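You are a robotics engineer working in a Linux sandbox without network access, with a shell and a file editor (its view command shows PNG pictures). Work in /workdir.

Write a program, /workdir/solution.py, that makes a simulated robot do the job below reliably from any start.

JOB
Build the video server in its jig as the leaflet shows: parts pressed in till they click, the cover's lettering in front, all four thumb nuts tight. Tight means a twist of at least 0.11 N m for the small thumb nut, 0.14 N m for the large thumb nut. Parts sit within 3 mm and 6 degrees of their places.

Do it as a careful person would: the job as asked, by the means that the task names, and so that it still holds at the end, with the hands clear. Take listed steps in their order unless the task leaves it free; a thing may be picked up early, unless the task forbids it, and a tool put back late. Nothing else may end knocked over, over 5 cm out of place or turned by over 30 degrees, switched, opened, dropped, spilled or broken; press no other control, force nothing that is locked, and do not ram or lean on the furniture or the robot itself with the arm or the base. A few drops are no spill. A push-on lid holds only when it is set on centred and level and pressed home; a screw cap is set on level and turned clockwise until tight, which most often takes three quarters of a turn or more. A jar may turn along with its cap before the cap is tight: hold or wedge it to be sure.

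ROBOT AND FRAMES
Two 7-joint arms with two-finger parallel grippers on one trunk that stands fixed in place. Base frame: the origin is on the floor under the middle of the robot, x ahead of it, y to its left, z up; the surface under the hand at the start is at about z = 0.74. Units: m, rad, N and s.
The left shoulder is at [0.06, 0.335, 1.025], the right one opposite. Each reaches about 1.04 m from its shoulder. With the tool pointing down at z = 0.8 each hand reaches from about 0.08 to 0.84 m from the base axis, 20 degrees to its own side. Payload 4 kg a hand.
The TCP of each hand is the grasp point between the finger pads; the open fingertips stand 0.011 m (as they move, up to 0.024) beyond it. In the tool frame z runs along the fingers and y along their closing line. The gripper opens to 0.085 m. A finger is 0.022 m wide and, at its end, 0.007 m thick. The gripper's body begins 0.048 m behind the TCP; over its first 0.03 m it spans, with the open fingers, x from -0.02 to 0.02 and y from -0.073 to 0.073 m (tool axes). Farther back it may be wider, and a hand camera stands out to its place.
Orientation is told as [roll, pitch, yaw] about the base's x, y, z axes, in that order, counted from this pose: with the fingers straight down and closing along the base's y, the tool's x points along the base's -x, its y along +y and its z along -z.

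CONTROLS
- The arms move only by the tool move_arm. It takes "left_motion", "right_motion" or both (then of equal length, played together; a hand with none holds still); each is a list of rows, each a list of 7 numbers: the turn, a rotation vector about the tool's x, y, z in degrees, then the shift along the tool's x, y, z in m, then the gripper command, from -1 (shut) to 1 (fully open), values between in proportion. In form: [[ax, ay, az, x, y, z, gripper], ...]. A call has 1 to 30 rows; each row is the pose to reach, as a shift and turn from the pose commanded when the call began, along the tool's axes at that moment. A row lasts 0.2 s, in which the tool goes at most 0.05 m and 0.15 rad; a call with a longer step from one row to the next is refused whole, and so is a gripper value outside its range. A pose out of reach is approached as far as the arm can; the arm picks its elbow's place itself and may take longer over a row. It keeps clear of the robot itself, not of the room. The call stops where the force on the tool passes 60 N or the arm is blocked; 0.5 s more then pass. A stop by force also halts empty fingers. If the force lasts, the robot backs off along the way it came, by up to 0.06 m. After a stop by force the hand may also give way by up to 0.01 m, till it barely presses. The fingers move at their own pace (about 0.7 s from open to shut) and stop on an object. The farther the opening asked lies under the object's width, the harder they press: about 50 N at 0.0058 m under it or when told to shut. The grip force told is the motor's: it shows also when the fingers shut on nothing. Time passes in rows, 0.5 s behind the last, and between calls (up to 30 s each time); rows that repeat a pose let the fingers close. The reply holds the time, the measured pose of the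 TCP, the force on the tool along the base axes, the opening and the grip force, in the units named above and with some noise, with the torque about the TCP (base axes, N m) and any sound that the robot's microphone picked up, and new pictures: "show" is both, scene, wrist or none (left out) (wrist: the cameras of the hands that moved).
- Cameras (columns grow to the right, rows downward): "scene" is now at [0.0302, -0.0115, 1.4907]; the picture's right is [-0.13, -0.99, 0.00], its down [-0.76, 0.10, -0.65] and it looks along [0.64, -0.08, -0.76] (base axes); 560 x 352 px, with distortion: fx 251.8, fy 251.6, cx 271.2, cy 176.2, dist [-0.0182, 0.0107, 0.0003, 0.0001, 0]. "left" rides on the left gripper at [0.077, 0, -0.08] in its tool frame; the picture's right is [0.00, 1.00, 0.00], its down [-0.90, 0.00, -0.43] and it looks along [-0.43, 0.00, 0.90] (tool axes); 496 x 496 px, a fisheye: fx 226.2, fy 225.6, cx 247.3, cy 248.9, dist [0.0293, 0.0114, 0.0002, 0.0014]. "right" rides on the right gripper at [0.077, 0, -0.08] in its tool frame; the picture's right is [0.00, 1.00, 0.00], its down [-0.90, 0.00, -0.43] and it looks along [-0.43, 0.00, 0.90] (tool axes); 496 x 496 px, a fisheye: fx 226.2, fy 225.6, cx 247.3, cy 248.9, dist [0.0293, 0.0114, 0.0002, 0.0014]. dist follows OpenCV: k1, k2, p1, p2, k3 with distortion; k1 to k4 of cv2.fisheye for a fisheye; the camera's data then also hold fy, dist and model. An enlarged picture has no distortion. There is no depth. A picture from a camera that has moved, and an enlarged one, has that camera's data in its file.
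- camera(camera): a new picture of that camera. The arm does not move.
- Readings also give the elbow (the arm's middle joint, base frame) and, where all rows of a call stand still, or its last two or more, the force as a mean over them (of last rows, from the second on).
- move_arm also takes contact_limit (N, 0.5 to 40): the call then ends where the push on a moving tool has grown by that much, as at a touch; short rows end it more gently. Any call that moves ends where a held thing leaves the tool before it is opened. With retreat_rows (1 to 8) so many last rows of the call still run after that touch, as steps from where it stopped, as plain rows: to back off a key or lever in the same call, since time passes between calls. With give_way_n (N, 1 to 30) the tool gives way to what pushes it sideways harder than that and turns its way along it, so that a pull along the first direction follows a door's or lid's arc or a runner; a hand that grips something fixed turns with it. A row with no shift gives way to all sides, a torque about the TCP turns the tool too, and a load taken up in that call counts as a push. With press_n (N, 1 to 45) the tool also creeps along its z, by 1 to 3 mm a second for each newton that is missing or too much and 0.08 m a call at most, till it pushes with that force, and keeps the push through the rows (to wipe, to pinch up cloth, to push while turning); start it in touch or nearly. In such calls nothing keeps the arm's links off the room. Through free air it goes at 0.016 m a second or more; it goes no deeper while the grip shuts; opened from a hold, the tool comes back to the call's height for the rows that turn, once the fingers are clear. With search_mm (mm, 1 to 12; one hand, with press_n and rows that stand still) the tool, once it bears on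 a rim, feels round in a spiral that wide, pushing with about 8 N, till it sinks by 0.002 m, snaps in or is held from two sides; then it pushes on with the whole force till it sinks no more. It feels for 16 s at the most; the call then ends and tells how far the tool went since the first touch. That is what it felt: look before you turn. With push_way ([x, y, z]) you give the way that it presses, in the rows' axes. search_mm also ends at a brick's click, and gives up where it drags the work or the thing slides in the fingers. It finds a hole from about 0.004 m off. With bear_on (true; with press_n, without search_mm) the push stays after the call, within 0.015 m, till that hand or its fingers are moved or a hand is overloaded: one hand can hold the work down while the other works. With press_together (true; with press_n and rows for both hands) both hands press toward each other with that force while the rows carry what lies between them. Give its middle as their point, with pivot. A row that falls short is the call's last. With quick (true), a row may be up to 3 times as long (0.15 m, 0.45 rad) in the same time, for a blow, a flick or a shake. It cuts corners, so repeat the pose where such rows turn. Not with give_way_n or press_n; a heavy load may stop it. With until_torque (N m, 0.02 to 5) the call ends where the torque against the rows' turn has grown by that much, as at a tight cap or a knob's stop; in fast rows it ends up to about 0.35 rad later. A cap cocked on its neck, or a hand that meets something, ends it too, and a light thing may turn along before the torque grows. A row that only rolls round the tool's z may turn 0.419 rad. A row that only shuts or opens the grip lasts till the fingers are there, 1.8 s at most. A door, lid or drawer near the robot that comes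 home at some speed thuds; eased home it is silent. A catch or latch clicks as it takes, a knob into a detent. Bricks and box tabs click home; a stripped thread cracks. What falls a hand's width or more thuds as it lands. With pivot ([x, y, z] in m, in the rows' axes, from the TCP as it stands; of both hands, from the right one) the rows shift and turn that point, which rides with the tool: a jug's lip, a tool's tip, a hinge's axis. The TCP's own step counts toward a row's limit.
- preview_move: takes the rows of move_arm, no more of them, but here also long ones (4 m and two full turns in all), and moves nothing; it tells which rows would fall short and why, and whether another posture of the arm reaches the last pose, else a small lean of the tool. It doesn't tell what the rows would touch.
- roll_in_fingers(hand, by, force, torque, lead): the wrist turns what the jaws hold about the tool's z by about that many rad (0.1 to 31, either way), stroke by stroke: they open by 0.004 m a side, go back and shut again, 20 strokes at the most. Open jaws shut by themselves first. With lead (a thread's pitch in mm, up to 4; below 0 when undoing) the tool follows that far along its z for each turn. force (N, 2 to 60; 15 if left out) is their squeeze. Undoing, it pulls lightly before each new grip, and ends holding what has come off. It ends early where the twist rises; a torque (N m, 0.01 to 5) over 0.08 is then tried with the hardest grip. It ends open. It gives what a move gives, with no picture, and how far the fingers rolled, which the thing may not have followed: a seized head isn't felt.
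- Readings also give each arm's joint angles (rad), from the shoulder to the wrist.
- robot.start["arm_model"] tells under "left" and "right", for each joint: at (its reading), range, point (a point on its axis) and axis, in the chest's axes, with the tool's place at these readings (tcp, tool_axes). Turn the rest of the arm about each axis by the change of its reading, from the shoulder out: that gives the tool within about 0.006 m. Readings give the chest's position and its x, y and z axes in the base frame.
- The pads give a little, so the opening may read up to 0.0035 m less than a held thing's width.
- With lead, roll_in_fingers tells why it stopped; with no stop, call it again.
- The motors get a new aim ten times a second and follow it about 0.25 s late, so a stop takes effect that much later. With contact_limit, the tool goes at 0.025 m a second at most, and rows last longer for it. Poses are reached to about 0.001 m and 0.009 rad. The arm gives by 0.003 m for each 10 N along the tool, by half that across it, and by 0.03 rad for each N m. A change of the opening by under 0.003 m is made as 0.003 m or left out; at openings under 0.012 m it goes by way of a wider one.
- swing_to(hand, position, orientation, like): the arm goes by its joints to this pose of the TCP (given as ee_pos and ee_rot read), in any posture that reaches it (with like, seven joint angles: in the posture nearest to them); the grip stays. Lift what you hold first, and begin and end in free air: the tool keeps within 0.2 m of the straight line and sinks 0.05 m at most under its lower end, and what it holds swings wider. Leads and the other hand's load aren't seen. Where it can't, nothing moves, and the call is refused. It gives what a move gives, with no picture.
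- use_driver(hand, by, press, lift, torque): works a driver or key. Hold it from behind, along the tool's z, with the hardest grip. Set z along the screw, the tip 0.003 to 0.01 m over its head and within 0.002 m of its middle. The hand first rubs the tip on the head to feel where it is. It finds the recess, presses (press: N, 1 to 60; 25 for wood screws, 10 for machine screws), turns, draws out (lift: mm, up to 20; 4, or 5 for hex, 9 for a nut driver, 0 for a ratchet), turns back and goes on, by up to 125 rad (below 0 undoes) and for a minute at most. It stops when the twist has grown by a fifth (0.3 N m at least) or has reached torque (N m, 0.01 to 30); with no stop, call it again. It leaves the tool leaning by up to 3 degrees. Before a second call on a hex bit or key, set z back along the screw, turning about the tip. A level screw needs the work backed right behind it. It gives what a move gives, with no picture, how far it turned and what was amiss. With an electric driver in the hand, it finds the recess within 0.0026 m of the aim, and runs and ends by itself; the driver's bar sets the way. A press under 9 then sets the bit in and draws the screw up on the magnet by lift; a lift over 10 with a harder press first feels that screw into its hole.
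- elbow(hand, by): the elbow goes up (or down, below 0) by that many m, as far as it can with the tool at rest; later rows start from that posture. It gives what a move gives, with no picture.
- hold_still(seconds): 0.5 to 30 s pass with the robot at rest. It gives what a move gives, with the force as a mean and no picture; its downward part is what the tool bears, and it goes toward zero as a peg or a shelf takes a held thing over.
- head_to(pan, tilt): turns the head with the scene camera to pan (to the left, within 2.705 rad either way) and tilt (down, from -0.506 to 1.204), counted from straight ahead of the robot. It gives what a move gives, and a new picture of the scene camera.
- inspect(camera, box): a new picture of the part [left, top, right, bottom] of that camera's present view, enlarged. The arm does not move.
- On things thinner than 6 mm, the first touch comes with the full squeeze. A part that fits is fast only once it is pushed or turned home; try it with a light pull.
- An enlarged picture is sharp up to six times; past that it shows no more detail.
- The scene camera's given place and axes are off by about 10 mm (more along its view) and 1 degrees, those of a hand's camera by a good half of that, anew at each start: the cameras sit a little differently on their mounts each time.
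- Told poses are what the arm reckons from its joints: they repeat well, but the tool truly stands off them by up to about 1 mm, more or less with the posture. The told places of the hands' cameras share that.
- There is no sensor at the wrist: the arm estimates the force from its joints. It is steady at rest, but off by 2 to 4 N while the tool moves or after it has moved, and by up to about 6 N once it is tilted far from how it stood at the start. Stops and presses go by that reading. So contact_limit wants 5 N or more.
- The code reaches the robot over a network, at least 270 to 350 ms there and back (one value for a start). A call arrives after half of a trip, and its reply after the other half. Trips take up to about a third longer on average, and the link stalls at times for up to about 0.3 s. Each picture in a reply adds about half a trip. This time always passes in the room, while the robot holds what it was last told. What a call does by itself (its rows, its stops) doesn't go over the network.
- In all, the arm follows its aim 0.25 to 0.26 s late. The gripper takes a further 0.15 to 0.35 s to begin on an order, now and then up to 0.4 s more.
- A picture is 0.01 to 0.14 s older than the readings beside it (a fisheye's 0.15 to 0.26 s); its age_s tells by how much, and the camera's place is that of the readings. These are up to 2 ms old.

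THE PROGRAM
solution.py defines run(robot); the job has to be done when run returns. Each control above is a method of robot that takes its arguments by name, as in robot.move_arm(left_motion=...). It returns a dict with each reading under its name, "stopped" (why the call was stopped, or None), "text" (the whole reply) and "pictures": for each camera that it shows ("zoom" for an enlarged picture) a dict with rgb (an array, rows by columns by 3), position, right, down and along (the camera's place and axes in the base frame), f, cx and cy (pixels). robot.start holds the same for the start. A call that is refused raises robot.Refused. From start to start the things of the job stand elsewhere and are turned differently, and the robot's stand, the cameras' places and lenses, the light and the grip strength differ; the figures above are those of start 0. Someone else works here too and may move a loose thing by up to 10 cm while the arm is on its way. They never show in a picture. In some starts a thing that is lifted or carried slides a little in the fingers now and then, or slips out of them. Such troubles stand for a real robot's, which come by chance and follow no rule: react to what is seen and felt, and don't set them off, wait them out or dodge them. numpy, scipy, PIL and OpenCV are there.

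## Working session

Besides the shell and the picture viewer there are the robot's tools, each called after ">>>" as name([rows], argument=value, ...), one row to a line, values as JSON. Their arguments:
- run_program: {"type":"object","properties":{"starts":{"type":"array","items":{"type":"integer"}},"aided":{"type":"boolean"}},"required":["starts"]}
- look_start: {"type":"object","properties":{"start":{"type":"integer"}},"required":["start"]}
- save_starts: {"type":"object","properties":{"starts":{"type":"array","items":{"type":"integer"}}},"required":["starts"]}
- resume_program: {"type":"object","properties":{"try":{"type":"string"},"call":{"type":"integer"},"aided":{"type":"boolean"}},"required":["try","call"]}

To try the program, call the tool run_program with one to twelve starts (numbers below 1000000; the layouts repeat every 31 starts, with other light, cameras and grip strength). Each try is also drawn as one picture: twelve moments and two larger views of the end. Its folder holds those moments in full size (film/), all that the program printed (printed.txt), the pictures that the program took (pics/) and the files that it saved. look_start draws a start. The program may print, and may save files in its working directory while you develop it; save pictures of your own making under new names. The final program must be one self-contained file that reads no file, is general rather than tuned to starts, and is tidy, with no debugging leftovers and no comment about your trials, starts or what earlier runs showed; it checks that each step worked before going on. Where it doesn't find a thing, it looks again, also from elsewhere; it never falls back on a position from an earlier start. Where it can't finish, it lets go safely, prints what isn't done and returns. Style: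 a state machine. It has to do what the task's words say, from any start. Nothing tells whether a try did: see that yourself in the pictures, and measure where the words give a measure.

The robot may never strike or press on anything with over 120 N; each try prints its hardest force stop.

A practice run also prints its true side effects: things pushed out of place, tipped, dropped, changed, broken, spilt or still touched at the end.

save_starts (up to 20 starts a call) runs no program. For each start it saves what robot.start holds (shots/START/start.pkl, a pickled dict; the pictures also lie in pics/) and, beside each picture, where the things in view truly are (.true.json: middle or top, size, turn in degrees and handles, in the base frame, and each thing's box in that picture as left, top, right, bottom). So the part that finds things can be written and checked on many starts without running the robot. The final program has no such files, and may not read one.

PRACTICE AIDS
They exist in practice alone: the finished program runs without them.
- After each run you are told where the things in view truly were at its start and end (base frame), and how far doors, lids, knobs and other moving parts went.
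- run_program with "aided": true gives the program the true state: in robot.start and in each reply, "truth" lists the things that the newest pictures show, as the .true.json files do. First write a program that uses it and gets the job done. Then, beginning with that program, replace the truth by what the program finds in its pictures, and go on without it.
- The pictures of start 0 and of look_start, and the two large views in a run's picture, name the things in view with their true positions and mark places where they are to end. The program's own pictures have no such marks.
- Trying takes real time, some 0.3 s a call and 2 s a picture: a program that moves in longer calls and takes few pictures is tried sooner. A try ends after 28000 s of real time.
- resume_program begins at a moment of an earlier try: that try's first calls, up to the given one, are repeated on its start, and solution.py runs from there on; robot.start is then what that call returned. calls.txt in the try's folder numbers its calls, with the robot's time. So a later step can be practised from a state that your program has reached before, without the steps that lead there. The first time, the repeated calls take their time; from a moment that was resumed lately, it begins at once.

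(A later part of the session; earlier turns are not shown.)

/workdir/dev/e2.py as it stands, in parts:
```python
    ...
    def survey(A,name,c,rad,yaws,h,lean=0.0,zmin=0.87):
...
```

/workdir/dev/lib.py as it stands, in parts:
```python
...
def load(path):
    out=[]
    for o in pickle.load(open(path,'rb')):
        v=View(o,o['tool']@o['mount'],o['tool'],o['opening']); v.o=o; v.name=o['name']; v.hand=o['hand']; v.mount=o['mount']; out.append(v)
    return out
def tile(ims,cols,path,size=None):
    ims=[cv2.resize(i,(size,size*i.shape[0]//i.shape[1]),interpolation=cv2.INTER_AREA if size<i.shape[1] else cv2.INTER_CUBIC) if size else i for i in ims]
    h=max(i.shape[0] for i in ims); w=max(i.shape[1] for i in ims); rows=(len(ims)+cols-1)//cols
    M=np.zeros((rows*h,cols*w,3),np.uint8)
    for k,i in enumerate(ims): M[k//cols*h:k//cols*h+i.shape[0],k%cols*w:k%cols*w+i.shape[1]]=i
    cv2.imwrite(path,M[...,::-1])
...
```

>>> run_program(starts=[0,1,3,4,5,8,10,12,16,18], aided=true)

```text
start 0: the program ran to its end; ended at 99 s after 46 calls; force stops 0; side effects: none; picture: runs/010_start0/film.png
truly, at the start (base frame, m): main board middle [0.742, -0.051, 0.766], turned 89.0 degrees; server cover middle [0.74, 0.165, 0.804], turned -90.0 degrees; small thumb nut middle [0.58, 0.08, 0.753], turned -90.0 degrees; small thumb nut middle [0.593, 0.116, 0.753], turned -134.0 degrees; heat sink middle [0.715, -0.16, 0.76], turned -90.0 degrees; memory module middle [0.635, 0.11, 0.763], turned -90.0 degrees; network card middle [0.546, 0.303, 0.752], turned 108.0 degrees; power block middle [0.616, 0.316, 0.752], turned 84.0 degrees; cooling fan middle [0.63, -0.411, 0.753], turned -49.0 degrees; disk cage middle [0.751, -0.252, 0.763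], turned 117.0 degrees; small disk middle [0.735, -0.33, 0.783], turned -90.0 degrees; small disk middle [0.735, -0.39, 0.783], turned -90.0 degrees; large thumb nut middle [0.6, -0.225, 0.754], turned -90.0 degrees; large thumb nut middle [0.6, -0.275, 0.754], turned -90.0 degrees; server chassis middle [0.58, -0.07, 0.797], turned -90.0 degrees; server kit board middle [0.655, -0.07, 0.749], turned -90.0 degrees
truly, at the end (base frame, m): main board middle [0.742, -0.051, 0.766], turned 89.0 degrees; server cover middle [0.74, 0.165, 0.804], turned -90.0 degrees; small thumb nut middle [0.58, 0.08, 0.753], turned -90.0 degrees; small thumb nut middle [0.593, 0.116, 0.753], turned -134.0 degrees; heat sink middle [0.715, -0.16, 0.76], turned -90.0 degrees; memory module middle [0.635, 0.11, 0.763], turned -90.0 degrees; network card middle [0.546, 0.303, 0.752], turned 108.0 degrees; power block middle [0.616, 0.316, 0.752], turned 84.0 degrees; cooling fan middle [0.63, -0.411, 0.753], turned -49.0 degrees; disk cage middle [0.751, -0.252, 0.763], turned 117.0 degrees; small disk middle [0.735, -0.33, 0.783], turned -90.0 degrees; small disk middle [0.735, -0.39, 0.783], turned -90.0 degrees; large thumb nut middle [0.6, -0.225, 0.754], turned -90.0 degrees; large thumb nut middle [0.6, -0.275, 0.754], turned -90.0 degrees
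right 0 1.0 True [ 0.589 -0.068  0.91 ] 2.5
right 1 1.0 True [ 0.582 -0.079  0.91 ] 0.92
right 2 1.0 True [ 0.571 -0.072  0.91 ] -0.68
right 3 1.0 True [ 0.578 -0.061  0.91 ] -2.24
right 4 1.0 True [ 0.509 -0.105  0.933] 1.99
right 5 1.0 True [ 0.51  -0.104  0.933] 0.42
right 0.16 0.09 1.0 True
right 0.16 0.29 1.0 True
right 0 0.31 1.0 True
right 0.01 0.17 1.0 True
left 0 0.89 True [ 0.589 -0.074  0.909] 2.65
left 1 1.0 True [ 0.584 -0.061  0.909] 1.06
left 2 1.0 True [ 0.571 -0.066  0.909] -0.54
left 3 1.0 True [ 0.576 -0.079  0.909] -2.1
left 4 1.0 True [ 0.518 -0.022  0.932] 2.13
left 5 1.0 True [ 0.518 -0.023  0.932] 0.57
left 0.16 0.09 1.0 True
left 0.16 0.29 1.0 True
left 0 0.31 1.0 True
left 0.01 0.17 1.0 True

start 1: the program ran to its end; ended at 95 s after 46 calls; force stops 0; side effects: none; picture: runs/010_start1/film.png
truly, at the start (base frame, m): main board middle [0.73, -0.04, 0.766], turned -90.0 degrees; server cover middle [0.74, 0.165, 0.804], turned -90.0 degrees; small thumb nut middle [0.58, 0.08, 0.753], turned -90.0 degrees; small thumb nut middle [0.58, 0.13, 0.753], turned -90.0 degrees; heat sink middle [0.749, -0.166, 0.76], turned 157.0 degrees; memory module middle [0.635, 0.11, 0.763], turned -90.0 degrees; network card middle [0.693, 0.315, 0.749], turned 90.0 degrees; power block middle [0.584, 0.293, 0.758], turned 108.0 degrees; cooling fan middle [0.807, -0.438, 0.753], turned 86.0 degrees; disk cage middle [0.73, -0.25, 0.763], turned -90.0 degrees; small disk middle [0.735, -0.33, 0.783], turned -90.0 degrees; small disk middle [0.735, -0.39, 0.783], turned -90.0 degrees; large thumb nut middle [0.6, -0.225, 0.754], turned -90.0 degrees; large thumb nut middle [0.6, -0.275, 0.754], turned -90.0 degrees; server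 chassis middle [0.58, -0.07, 0.797], turned -90.0 degrees; server kit board middle [0.655, -0.07, 0.749], turned -90.0 degrees
truly, at the end (base frame, m): main board middle [0.73, -0.04, 0.766], turned -90.0 degrees; server cover middle [0.74, 0.165, 0.804], turned -90.0 degrees; small thumb nut middle [0.58, 0.08, 0.753], turned -90.0 degrees; small thumb nut middle [0.58, 0.13, 0.753], turned -90.0 degrees; heat sink middle [0.749, -0.166, 0.76], turned 157.0 degrees; memory module middle [0.635, 0.11, 0.763], turned -90.0 degrees; network card middle [0.693, 0.315, 0.749], turned 90.0 degrees; power block middle [0.584, 0.293, 0.758], turned 108.0 degrees; cooling fan middle [0.807, -0.438, 0.753], turned 86.0 degrees; disk cage middle [0.73, -0.25, 0.763], turned -90.0 degrees; small disk middle [0.735, -0.33, 0.783], turned -90.0 degrees; small disk middle [0.735, -0.39, 0.783], turned -90.0 degrees; large thumb nut middle [0.6, -0.225, 0.754], turned -90.0 degrees; large thumb nut middle [0.6, -0.275, 0.754], turned -90.0 degrees
right 0 1.0 True [ 0.59  -0.068  0.91 ] 2.5
right 1 1.0 True [ 0.582 -0.08   0.91 ] 0.92
right 2 1.0 True [ 0.57  -0.072  0.91 ] -0.68
right 3 1.0 True [ 0.578 -0.06   0.91 ] -2.24
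right 4 1.0 True [ 0.51  -0.105  0.932] 1.99
right 5 1.0 True [ 0.51  -0.105  0.932] 0.42
right 0.16 0.09 1.0 True
right 0.16 0.29 1.0 True
right 0 0.31 1.0 True
right 0.01 0.17 1.0 True
left 0 0.88 True [ 0.59  -0.074  0.909] 2.66
left 1 1.0 True [ 0.584 -0.06   0.909] 1.06
left 2 1.0 True [ 0.57  -0.066  0.909] -0.54
left 3 1.0 True [ 0.576 -0.08   0.909] -2.09
left 4 1.0 True [ 0.518 -0.022  0.932] 2.14
left 5 1.0 True [ 0.519 -0.022  0.932] 0.57
left 0.16 0.09 1.0 True
left 0.16 0.29 1.0 True
left 0 0.31 1.0 True
left 0.01 0.17 1.0 True

start 3: the program ran to its end; ended at 94 s after 46 calls; force stops 0; side effects: none; picture: runs/010_start3/film.png
truly, at the start (base frame, m): main board middle [0.73, -0.04, 0.766], turned -90.0 degrees; server cover middle [0.74, 0.165, 0.804], turned -90.0 degrees; small thumb nut middle [0.58, 0.08, 0.753], turned -90.0 degrees; small thumb nut middle [0.583, 0.144, 0.753], turned 138.0 degrees; heat sink middle [0.746, -0.146, 0.76], turned 115.0 degrees; memory module middle [0.635, 0.11, 0.763], turned -90.0 degrees; network card middle [0.577, 0.192, 0.753], turned 75.0 degrees; power block middle [0.649, 0.315, 0.754], turned 90.0 degrees; cooling fan middle [0.595, -0.422, 0.753], turned 153.0 degrees; disk cage middle [0.711, -0.238, 0.763], turned -67.0 degrees; small disk middle [0.735, -0.33, 0.783], turned -90.0 degrees; small disk middle [0.735, -0.39, 0.783], turned -90.0 degrees; large thumb nut middle [0.612, -0.204, 0.754], turned -93.0 degrees; large thumb nut middle [0.6, -0.275, 0.754], turned -90.0 degrees; server chassis middle [0.58, -0.07, 0.797], turned -90.0 degrees; server kit board middle [0.655, -0.07, 0.749], turned -90.0 degrees
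truly, at the end (base frame, m): main board middle [0.73, -0.04, 0.766], turned -90.0 degrees; server cover middle [0.74, 0.165, 0.804], turned -90.0 degrees; small thumb nut middle [0.58, 0.08, 0.753], turned -90.0 degrees; small thumb nut middle [0.583, 0.144, 0.753], turned 138.0 degrees; heat sink middle [0.746, -0.146, 0.76], turned 115.0 degrees; memory module middle [0.635, 0.11, 0.763], turned -90.0 degrees; network card middle [0.577, 0.192, 0.753], turned 75.0 degrees; power block middle [0.649, 0.315, 0.754], turned 90.0 degrees; cooling fan middle [0.595, -0.422, 0.753], turned 153.0 degrees; disk cage middle [0.711, -0.238, 0.763], turned -67.0 degrees; small disk middle [0.735, -0.33, 0.783], turned -90.0 degrees; small disk middle [0.735, -0.39, 0.783], turned -90.0 degrees; large thumb nut middle [0.612, -0.204, 0.754], turned -93.0 degrees; large thumb nut middle [0.6, -0.275, 0.754], turned -90.0 degrees
right 0 1.0 True [ 0.59  -0.068  0.91 ] 2.5
right 1 1.0 True [ 0.582 -0.08   0.91 ] 0.92
right 2 1.0 True [ 0.57  -0.072  0.91 ] -0.68
right 3 1.0 True [ 0.578 -0.06   0.91 ] -2.24
right 4 1.0 True [ 0.509 -0.106  0.933] 1.99
right 5 1.0 True [ 0.51  -0.104  0.933] 0.42
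right 0.16 0.09 1.0 True
right 0.16 0.29 1.0 True
right 0 0.31 1.0 True
right 0.01 0.17 1.0 True
left 0 0.88 True [ 0.589 -0.073  0.909] 2.66
left 1 1.0 True [ 0.583 -0.061  0.909] 1.06
left 2 1.0 True [ 0.571 -0.067  0.909] -0.54
left 3 1.0 True [ 0.577 -0.079  0.909] -2.09
left 4 1.0 True [ 0.518 -0.022  0.931] 2.14
left 5 1.0 True [ 0.518 -0.023  0.932] 0.57
left 0.16 0.09 1.0 True
left 0.16 0.29 1.0 True
left 0 0.31 1.0 True
left 0.01 0.17 1.0 True

start 4: the program ran to its end; ended at 92 s after 46 calls; force stops 0; side effects: none; picture: runs/010_start4/film.png
truly, at the start (base frame, m): main board middle [0.73, -0.09, 0.766], turned -90.0 degrees; server cover middle [0.74, 0.115, 0.804], turned -90.0 degrees; small thumb nut middle [0.597, 0.027, 0.753], turned -109.0 degrees; small thumb nut middle [0.58, 0.08, 0.753], turned -90.0 degrees; heat sink middle [0.699, -0.211, 0.76], turned 119.0 degrees; memory module middle [0.635, 0.06, 0.763], turned -90.0 degrees; network card middle [0.582, 0.124, 0.753], turned -146.0 degrees; power block middle [0.573, 0.229, 0.758], turned 56.0 degrees; cooling fan middle [0.63, -0.427, 0.753], turned -153.0 degrees; disk cage middle [0.73, -0.3, 0.763], turned -90.0 degrees; small disk middle [0.735, -0.38, 0.783], turned -90.0 degrees; small disk middle [0.735, -0.44, 0.783], turned -90.0 degrees; large thumb nut middle [0.6, -0.275, 0.754], turned -90.0 degrees; large thumb nut middle [0.6, -0.325, 0.754], turned -90.0 degrees; server chassis middle [0.58, -0.12, 0.797], turned -90.0 degrees; server kit board middle [0.655, -0.12, 0.749], turned -90.0 degrees
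truly, at the end (base frame, m): main board middle [0.73, -0.09, 0.766], turned -90.0 degrees; server cover middle [0.74, 0.115, 0.804], turned -90.0 degrees; small thumb nut middle [0.597, 0.027, 0.753], turned -109.0 degrees; small thumb nut middle [0.58, 0.08, 0.753], turned -90.0 degrees; heat sink middle [0.699, -0.211, 0.76], turned 119.0 degrees; memory module middle [0.635, 0.06, 0.763], turned -90.0 degrees; network card middle [0.582, 0.124, 0.753], turned -146.0 degrees; power block middle [0.573, 0.229, 0.758], turned 56.0 degrees; cooling fan middle [0.63, -0.427, 0.753], turned -153.0 degrees; disk cage middle [0.73, -0.3, 0.763], turned -90.0 degrees; small disk middle [0.735, -0.38, 0.783], turned -90.0 degrees; small disk middle [0.735, -0.44, 0.783], turned -90.0 degrees; large thumb nut middle [0.6, -0.275, 0.754], turned -90.0 degrees; large thumb nut middle [0.6, -0.325, 0.754], turned -90.0 degrees; server chassis middle [0.58, -0.12, 0.797], turned -90.0 degrees; teal t-shirt middle [0.671, 0.564, 0.786], its own corners (two of the hem, then the upper outer ends) [[0.714, 0.663, 0.742], [0.695, 0.63, 0.741], [0.631, 0.661, 0.771], [0.645, 0.66, 0.744]], the middle of its top edge [0.649, 0.505, 0.819], 12% lying open
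right 0 1.0 True [ 0.591 -0.119  0.91 ] 2.47
right 1 1.0 True [ 0.581 -0.131  0.91 ] 0.89
right 2 1.0 True [ 0.569 -0.121  0.91 ] -0.71
right 3 1.0 True [ 0.579 -0.109  0.91 ] -2.28
right 4 1.0 True [ 0.508 -0.149  0.933] 1.95
right 5 1.0 True [ 0.508 -0.15   0.933] 0.39
right 0.16 0.09 1.0 True
right 0.16 0.29 1.0 True
right 0 0.31 1.0 True
right 0.01 0.17 1.0 True
left 0 0.01 True [ 0.589 -0.124  0.909] 2.77
left 1 0.43 True [ 0.584 -0.111  0.909] 1.15
left 2 0.65 True [ 0.571 -0.116  0.909] -0.46
left 3 0.23 True [ 0.576 -0.129  0.909] -2.0
left 4 1.0 True [ 0.521 -0.069  0.932] 2.2
left 5 1.0 True [ 0.522 -0.069  0.932] 0.63
left 0.16 0.09 1.0 True
left 0.16 0.29 1.0 True
left 0 0.31 1.0 True
left 0.01 0.17 1.0 True

start 5: the program ran to its end; ended at 95 s after 46 calls; force stops 0; side effects: none; picture: runs/010_start5/film.png
truly, at the start (base frame, m): main board middle [0.734, -0.027, 0.766], turned 13.0 degrees; server cover middle [0.74, 0.165, 0.804], turned -90.0 degrees; small thumb nut middle [0.58, 0.08, 0.753], turned -90.0 degrees; small thumb nut middle [0.562, 0.143, 0.753], turned -124.0 degrees; heat sink middle [0.715, -0.16, 0.76], turned -90.0 degrees; memory module middle [0.635, 0.11, 0.763], turned -90.0 degrees; network card middle [0.579, 0.201, 0.753], turned 144.0 degrees; power block middle [0.608, 0.284, 0.758], turned -30.0 degrees; cooling fan middle [0.607, -0.417, 0.753], turned 96.0 degrees; disk cage middle [0.716, -0.253, 0.763], turned 172.0 degrees; small disk middle [0.735, -0.33, 0.783], turned -90.0 degrees; small disk middle [0.735, -0.39, 0.783], turned -90.0 degrees; large thumb nut middle [0.6, -0.225, 0.754], turned -90.0 degrees; large thumb nut middle [0.6, -0.275, 0.754], turned -90.0 degrees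; server chassis middle [0.58, -0.07, 0.797], turned -90.0 degrees; server kit board middle [0.655, -0.07, 0.749], turned -90.0 degrees
truly, at the end (base frame, m): main board middle [0.734, -0.027, 0.766], turned 13.0 degrees; server cover middle [0.74, 0.165, 0.804], turned -90.0 degrees; small thumb nut middle [0.58, 0.08, 0.753], turned -90.0 degrees; small thumb nut middle [0.562, 0.143, 0.753], turned -124.0 degrees; heat sink middle [0.715, -0.16, 0.76], turned -90.0 degrees; memory module middle [0.635, 0.11, 0.763], turned -90.0 degrees; network card middle [0.579, 0.201, 0.753], turned 144.0 degrees; power block middle [0.608, 0.284, 0.758], turned -30.0 degrees; cooling fan middle [0.607, -0.417, 0.753], turned 96.0 degrees; disk cage middle [0.716, -0.253, 0.763], turned 172.0 degrees; small disk middle [0.735, -0.33, 0.783], turned -90.0 degrees; small disk middle [0.735, -0.39, 0.783], turned -90.0 degrees; large thumb nut middle [0.6, -0.225, 0.754], turned -90.0 degrees; large thumb nut middle [0.6, -0.275, 0.754], turned -90.0 degrees
right 0 1.0 True [ 0.59  -0.069  0.91 ] 2.5
right 1 1.0 True [ 0.581 -0.08   0.91 ] 0.92
right 2 1.0 True [ 0.57  -0.071  0.91 ] -0.68
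right 3 1.0 True [ 0.579 -0.06   0.91 ] -2.24
right 4 1.0 True [ 0.509 -0.106  0.932] 1.99
right 5 1.0 True [ 0.509 -0.104  0.933] 0.42
right 0.16 0.09 1.0 True
right 0.16 0.29 1.0 True
right 0 0.31 1.0 True
right 0.01 0.17 1.0 True
left 0 0.89 True [ 0.589 -0.073  0.909] 2.65
left 1 1.0 True [ 0.583 -0.061  0.909] 1.06
left 2 1.0 True [ 0.571 -0.067  0.909] -0.54
left 3 1.0 True [ 0.577 -0.079  0.909] -2.1
left 4 1.0 True [ 0.518 -0.022  0.931] 2.13
left 5 1.0 True [ 0.518 -0.023  0.932] 0.57
left 0.16 0.09 1.0 True
left 0.16 0.29 1.0 True
left 0 0.31 1.0 True
left 0.01 0.17 1.0 True

start 8: the program ran to its end; ended at 98 s after 46 calls; force stops 0; side effects: none; picture: runs/010_start8/film.png
truly, at the start (base frame, m): main board middle [0.73, -0.04, 0.766], turned -90.0 degrees; server cover middle [0.74, 0.165, 0.804], turned -90.0 degrees; small thumb nut middle [0.599, 0.061, 0.753], turned 5.0 degrees; small thumb nut middle [0.58, 0.13, 0.753], turned -90.0 degrees; heat sink middle [0.705, -0.183, 0.76], turned 43.0 degrees; memory module middle [0.635, 0.11, 0.763], turned -90.0 degrees; network card middle [0.69, 0.297, 0.753], turned 96.0 degrees; power block middle [0.6, 0.251, 0.758], turned -16.0 degrees; cooling fan middle [0.745, -0.443, 0.752], turned -37.0 degrees; disk cage middle [0.707, -0.259, 0.763], turned -83.0 degrees; small disk middle [0.735, -0.33, 0.783], turned -90.0 degrees; small disk middle [0.735, -0.39, 0.783], turned -90.0 degrees; large thumb nut middle [0.6, -0.225, 0.754], turned -90.0 degrees; large thumb nut middle [0.61, -0.276, 0.754], turned 0.0 degrees; server chassis middle [0.58, -0.07, 0.797], turned -90.0 degrees; server kit board middle [0.655, -0.07, 0.749], turned -90.0 degrees
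truly, at the end (base frame, m): main board middle [0.73, -0.04, 0.766], turned -90.0 degrees; server cover middle [0.74, 0.165, 0.804], turned -90.0 degrees; small thumb nut middle [0.599, 0.061, 0.753], turned 5.0 degrees; small thumb nut middle [0.58, 0.13, 0.753], turned -90.0 degrees; heat sink middle [0.705, -0.183, 0.76], turned 43.0 degrees; memory module middle [0.635, 0.11, 0.763], turned -90.0 degrees; network card middle [0.69, 0.297, 0.753], turned 96.0 degrees; power block middle [0.6, 0.251, 0.758], turned -16.0 degrees; cooling fan middle [0.745, -0.443, 0.752], turned -37.0 degrees; disk cage middle [0.707, -0.259, 0.763], turned -83.0 degrees; small disk middle [0.735, -0.33, 0.783], turned -90.0 degrees; small disk middle [0.735, -0.39, 0.783], turned -90.0 degrees; large thumb nut middle [0.6, -0.225, 0.754], turned -90.0 degrees; large thumb nut middle [0.61, -0.276, 0.754], turned 0.0 degrees
right 0 1.0 True [ 0.589 -0.069  0.91 ] 2.5
right 1 1.0 True [ 0.581 -0.079  0.91 ] 0.92
right 2 1.0 True [ 0.571 -0.071  0.91 ] -0.68
right 3 1.0 True [ 0.579 -0.061  0.91 ] -2.24
right 4 1.0 True [ 0.509 -0.106  0.932] 1.99
right 5 1.0 True [ 0.51  -0.104  0.933] 0.42
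right 0.16 0.09 1.0 True
right 0.16 0.29 1.0 True
right 0 0.31 1.0 True
right 0.01 0.17 1.0 True
left 0 0.89 True [ 0.589 -0.073  0.909] 2.65
left 1 1.0 True [ 0.583 -0.061  0.909] 1.06
left 2 1.0 True [ 0.571 -0.067  0.909] -0.54
left 3 1.0 True [ 0.577 -0.079  0.909] -2.09
left 4 1.0 True [ 0.518 -0.022  0.931] 2.13
left 5 1.0 True [ 0.518 -0.023  0.932] 0.57
left 0.16 0.09 1.0 True
left 0.16 0.29 1.0 True
left 0 0.31 1.0 True
left 0.01 0.17 1.0 True

start 10: the program ran to its end; ended at 102 s after 46 calls; force stops 0; side effects: none; picture: runs/010_start10/film.png
truly, at the start (base frame, m): main board middle [0.751, -0.028, 0.766], turned 99.0 degrees; server cover middle [0.74, 0.165, 0.804], turned -90.0 degrees; small thumb nut middle [0.562, 0.08, 0.753], turned -148.0 degrees; small thumb nut middle [0.58, 0.13, 0.753], turned -90.0 degrees; heat sink middle [0.715, -0.16, 0.76], turned -90.0 degrees; memory module middle [0.635, 0.11, 0.763], turned -90.0 degrees; network card middle [0.581, 0.229, 0.753], turned 39.0 degrees; power block middle [0.627, 0.25, 0.761], turned -90.0 degrees; cooling fan middle [0.813, -0.448, 0.751], turned 106.0 degrees; disk cage middle [0.73, -0.25, 0.763], turned -90.0 degrees; small disk middle [0.735, -0.33, 0.783], turned -90.0 degrees; small disk middle [0.735, -0.39, 0.783], turned -90.0 degrees; large thumb nut middle [0.6, -0.225, 0.754], turned -90.0 degrees; large thumb nut middle [0.587, -0.264, 0.754], turned -152.0 degrees; server chassis middle [0.58, -0.07, 0.797], turned -90.0 degrees; server kit board middle [0.655, -0.07, 0.749], turned -90.0 degrees
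truly, at the end (base frame, m): main board middle [0.751, -0.028, 0.766], turned 99.0 degrees; server cover middle [0.74, 0.165, 0.804], turned -90.0 degrees; small thumb nut middle [0.562, 0.08, 0.753], turned -148.0 degrees; small thumb nut middle [0.58, 0.13, 0.753], turned -90.0 degrees; heat sink middle [0.715, -0.16, 0.76], turned -90.0 degrees; memory module middle [0.635, 0.11, 0.763], turned -90.0 degrees; network card middle [0.581, 0.229, 0.753], turned 39.0 degrees; power block middle [0.627, 0.25, 0.761], turned -90.0 degrees; cooling fan middle [0.813, -0.448, 0.751], turned 106.0 degrees; disk cage middle [0.73, -0.25, 0.763], turned -90.0 degrees; small disk middle [0.735, -0.33, 0.783], turned -90.0 degrees; small disk middle [0.735, -0.39, 0.783], turned -90.0 degrees; large thumb nut middle [0.6, -0.225, 0.754], turned -90.0 degrees; large thumb nut middle [0.587, -0.264, 0.754], turned -152.0 degrees
right 0 1.0 True [ 0.591 -0.069  0.91 ] 2.5
right 1 1.0 True [ 0.581 -0.081  0.91 ] 0.92
right 2 1.0 True [ 0.569 -0.071  0.91 ] -0.68
right 3 1.0 True [ 0.579 -0.059  0.91 ] -2.24
right 4 1.0 True [ 0.51  -0.106  0.933] 1.99
right 5 1.0 True [ 0.51  -0.105  0.933] 0.42
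right 0.16 0.09 1.0 True
right 0.16 0.29 1.0 True
right 0 0.31 1.0 True
right 0.01 0.17 1.0 True
left 0 0.89 True [ 0.59  -0.074  0.909] 2.65
left 1 1.0 True [ 0.584 -0.06   0.909] 1.06
left 2 1.0 True [ 0.57  -0.066  0.909] -0.54
left 3 1.0 True [ 0.576 -0.08   0.909] -2.1
left 4 1.0 True [ 0.518 -0.022  0.932] 2.13
left 5 1.0 True [ 0.519 -0.023  0.932] 0.56
left 0.16 0.09 1.0 True
left 0.16 0.29 1.0 True
left 0 0.31 1.0 True
left 0.01 0.17 1.0 True

start 12: the program ran to its end; ended at 98 s after 46 calls; force stops 0; side effects: none; picture: runs/010_start12/film.png
truly, at the start (base frame, m): main board middle [0.719, -0.076, 0.765], turned 179.0 degrees; server cover middle [0.74, 0.165, 0.804], turned -90.0 degrees; small thumb nut middle [0.58, 0.08, 0.753], turned -90.0 degrees; small thumb nut middle [0.58, 0.13, 0.753], turned -90.0 degrees; heat sink middle [0.738, -0.187, 0.76], turned -169.0 degrees; memory module middle [0.635, 0.11, 0.763], turned -90.0 degrees; network card middle [0.565, 0.274, 0.753], turned 149.0 degrees; power block middle [0.713, 0.315, 0.754], turned 90.0 degrees; cooling fan middle [0.646, -0.385, 0.753], turned -110.0 degrees; disk cage middle [0.73, -0.25, 0.763], turned -90.0 degrees; small disk middle [0.735, -0.33, 0.783], turned -90.0 degrees; small disk middle [0.735, -0.39, 0.783], turned -90.0 degrees; large thumb nut middle [0.6, -0.225, 0.754], turned -90.0 degrees; large thumb nut middle [0.608, -0.286, 0.754], turned -43.0 degrees; server chassis middle [0.58, -0.07, 0.797], turned -90.0 degrees; server kit board middle [0.655, -0.07, 0.749], turned -90.0 degrees
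truly, at the end (base frame, m): main board middle [0.719, -0.076, 0.765], turned 179.0 degrees; server cover middle [0.74, 0.165, 0.804], turned -90.0 degrees; small thumb nut middle [0.58, 0.08, 0.753], turned -90.0 degrees; small thumb nut middle [0.58, 0.13, 0.753], turned -90.0 degrees; heat sink middle [0.738, -0.187, 0.76], turned -169.0 degrees; memory module middle [0.635, 0.11, 0.763], turned -90.0 degrees; network card middle [0.565, 0.274, 0.753], turned 149.0 degrees; power block middle [0.713, 0.315, 0.754], turned 90.0 degrees; cooling fan middle [0.646, -0.385, 0.753], turned -110.0 degrees; disk cage middle [0.73, -0.25, 0.763], turned -90.0 degrees; small disk middle [0.735, -0.33, 0.783], turned -90.0 degrees; small disk middle [0.735, -0.39, 0.783], turned -90.0 degrees; large thumb nut middle [0.6, -0.225, 0.754], turned -90.0 degrees; large thumb nut middle [0.608, -0.286, 0.754], turned -43.0 degrees
right 0 1.0 True [ 0.59  -0.068  0.91 ] 2.5
right 1 1.0 True [ 0.582 -0.08   0.91 ] 0.92
right 2 1.0 True [ 0.57  -0.072  0.91 ] -0.68
right 3 1.0 True [ 0.578 -0.06   0.91 ] -2.24
right 4 1.0 True [ 0.509 -0.105  0.933] 1.99
right 5 1.0 True [ 0.51  -0.104  0.933] 0.42
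right 0.16 0.09 1.0 True
right 0.16 0.29 1.0 True
right 0 0.31 1.0 True
right 0.01 0.17 1.0 True
left 0 0.88 True [ 0.59  -0.073  0.909] 2.65
left 1 1.0 True [ 0.583 -0.06   0.909] 1.06
left 2 1.0 True [ 0.57  -0.067  0.909] -0.54
left 3 1.0 True [ 0.577 -0.08   0.909] -2.09
left 4 1.0 True [ 0.518 -0.022  0.932] 2.14
left 5 1.0 True [ 0.518 -0.023  0.932] 0.57
left 0.16 0.09 1.0 True
left 0.16 0.29 1.0 True
left 0 0.31 1.0 True
left 0.01 0.17 1.0 True

start 16: the program ran to its end; ended at 94 s after 46 calls; force stops 0; side effects: none; picture: runs/010_start16/film.png
truly, at the start (base frame, m): main board middle [0.73, -0.04, 0.766], turned -90.0 degrees; server cover middle [0.74, 0.165, 0.804], turned -90.0 degrees; small thumb nut middle [0.58, 0.08, 0.753], turned -90.0 degrees; small thumb nut middle [0.58, 0.13, 0.753], turned -90.0 degrees; heat sink middle [0.735, -0.186, 0.76], turned -17.0 degrees; memory module middle [0.635, 0.11, 0.763], turned -90.0 degrees; network card middle [0.592, 0.288, 0.753], turned 50.0 degrees; power block middle [0.674, 0.319, 0.753], turned 114.0 degrees; cooling fan middle [0.584, -0.341, 0.753], turned 170.0 degrees; disk cage middle [0.73, -0.25, 0.763], turned -90.0 degrees; small disk middle [0.735, -0.33, 0.783], turned -90.0 degrees; small disk middle [0.735, -0.39, 0.783], turned -90.0 degrees; large thumb nut middle [0.6, -0.225, 0.754], turned -90.0 degrees; large thumb nut middle [0.6, -0.275, 0.754], turned -90.0 degrees; server chassis middle [0.58, -0.07, 0.797], turned -90.0 degrees; server kit board middle [0.655, -0.07, 0.749], turned -90.0 degrees
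truly, at the end (base frame, m): main board middle [0.73, -0.04, 0.766], turned -90.0 degrees; server cover middle [0.74, 0.165, 0.804], turned -90.0 degrees; small thumb nut middle [0.58, 0.08, 0.753], turned -90.0 degrees; small thumb nut middle [0.58, 0.13, 0.753], turned -90.0 degrees; heat sink middle [0.735, -0.186, 0.76], turned -17.0 degrees; memory module middle [0.635, 0.11, 0.763], turned -90.0 degrees; network card middle [0.592, 0.288, 0.753], turned 50.0 degrees; power block middle [0.674, 0.319, 0.753], turned 114.0 degrees; cooling fan middle [0.584, -0.341, 0.753], turned 170.0 degrees; disk cage middle [0.73, -0.25, 0.763], turned -90.0 degrees; small disk middle [0.735, -0.33, 0.783], turned -90.0 degrees; small disk middle [0.735, -0.39, 0.783], turned -90.0 degrees; large thumb nut middle [0.6, -0.225, 0.754], turned -90.0 degrees; large thumb nut middle [0.6, -0.275, 0.754], turned -90.0 degrees
right 0 1.0 True [ 0.59  -0.068  0.91 ] 2.5
right 1 1.0 True [ 0.582 -0.08   0.91 ] 0.92
right 2 1.0 True [ 0.57  -0.072  0.91 ] -0.68
right 3 1.0 True [ 0.578 -0.06   0.91 ] -2.24
right 4 1.0 True [ 0.509 -0.105  0.933] 1.99
right 5 1.0 True [ 0.511 -0.104  0.933] 0.42
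right 0.16 0.09 1.0 True
right 0.16 0.29 1.0 True
right 0 0.31 1.0 True
right 0.01 0.17 1.0 True
left 0 0.88 True [ 0.59  -0.074  0.909] 2.66
left 1 1.0 True [ 0.584 -0.06   0.909] 1.06
left 2 1.0 True [ 0.57  -0.066  0.909] -0.54
left 3 1.0 True [ 0.576 -0.08   0.909] -2.09
left 4 1.0 True [ 0.518 -0.022  0.932] 2.14
left 5 1.0 True [ 0.518 -0.023  0.932] 0.57
left 0.16 0.09 1.0 True
left 0.16 0.29 1.0 True
left 0 0.31 1.0 True
left 0.01 0.17 1.0 True

start 18: the program ran to its end; ended at 96 s after 46 calls; force stops 0; side effects: none; picture: runs/010_start18/film.png
truly, at the start (base frame, m): main board middle [0.73, -0.04, 0.766], turned -90.0 degrees; server cover middle [0.74, 0.165, 0.804], turned -90.0 degrees; small thumb nut middle [0.58, 0.08, 0.753], turned -90.0 degrees; small thumb nut middle [0.58, 0.13, 0.753], turned -90.0 degrees; heat sink middle [0.694, -0.148, 0.76], turned 102.0 degrees; memory module middle [0.635, 0.11, 0.763], turned -90.0 degrees; network card middle [0.577, 0.202, 0.753], turned -32.0 degrees; power block middle [0.572, 0.275, 0.758], turned -164.0 degrees; cooling fan middle [0.602, -0.367, 0.753], turned -144.0 degrees; disk cage middle [0.763, -0.171, 0.763], turned -1.0 degrees; small disk middle [0.735, -0.33, 0.783], turned -90.0 degrees; small disk middle [0.735, -0.39, 0.783], turned -90.0 degrees; large thumb nut middle [0.6, -0.225, 0.754], turned -90.0 degrees; large thumb nut middle [0.6, -0.275, 0.754], turned -90.0 degrees; server chassis middle [0.58, -0.07, 0.797], turned -90.0 degrees; server kit board middle [0.655, -0.07, 0.749], turned -90.0 degrees
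truly, at the end (base frame, m): main board middle [0.73, -0.04, 0.766], turned -90.0 degrees; server cover middle [0.74, 0.165, 0.804], turned -90.0 degrees; small thumb nut middle [0.58, 0.08, 0.753], turned -90.0 degrees; small thumb nut middle [0.58, 0.13, 0.753], turned -90.0 degrees; heat sink middle [0.694, -0.148, 0.76], turned 102.0 degrees; memory module middle [0.635, 0.11, 0.763], turned -90.0 degrees; network card middle [0.577, 0.202, 0.753], turned -32.0 degrees; power block middle [0.572, 0.275, 0.758], turned -164.0 degrees; cooling fan middle [0.602, -0.367, 0.753], turned -144.0 degrees; disk cage middle [0.763, -0.171, 0.763], turned -1.0 degrees; small disk middle [0.735, -0.33, 0.783], turned -90.0 degrees; small disk middle [0.735, -0.39, 0.783], turned -90.0 degrees; large thumb nut middle [0.6, -0.225, 0.754], turned -90.0 degrees; large thumb nut middle [0.6, -0.275, 0.754], turned -90.0 degrees
right 0 1.0 True [ 0.591 -0.068  0.91 ] 2.5
right 1 1.0 True [ 0.582 -0.081  0.91 ] 0.92
right 2 1.0 True [ 0.569 -0.072  0.91 ] -0.68
right 3 1.0 True [ 0.578 -0.059  0.91 ] -2.24
right 4 1.0 True [ 0.51  -0.105  0.933] 1.99
right 5 1.0 True [ 0.51  -0.106  0.933] 0.42
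right 0.16 0.09 1.0 True
right 0.16 0.29 1.0 True
right 0 0.31 1.0 True
right 0.01 0.17 1.0 True
left 0 0.88 True [ 0.59  -0.074  0.909] 2.66
left 1 1.0 True [ 0.584 -0.06   0.909] 1.06
left 2 1.0 True [ 0.57  -0.066  0.909] -0.54
left 3 1.0 True [ 0.576 -0.08   0.909] -2.1
left 4 1.0 True [ 0.519 -0.022  0.932] 2.14
left 5 1.0 True [ 0.519 -0.022  0.932] 0.57
left 0.16 0.09 1.0 True
left 0.16 0.29 1.0 True
left 0 0.31 1.0 True
left 0.01 0.17 1.0 True
```

```bash
cd /workdir; cat > dev/t.py <<'E'
from lib import *
ims=[]
for s,idx in ((0,(0,1,7,8,9,17,19)),(4,(0,2,7,8,10,18,20)),(10,(0,5,7,8,9,17,19)),(12,(0,3,7,8,9,18,19)),(18,(0,6,7,8,10,17,20))):
    V=load(f'runs/010_start{s}/survey.pkl')
    ims+=[V[i].rgb for i in idx]
tile(ims,7,'v/a.png',260)
E
python3 dev/t.py
```

```text
(no output)
```

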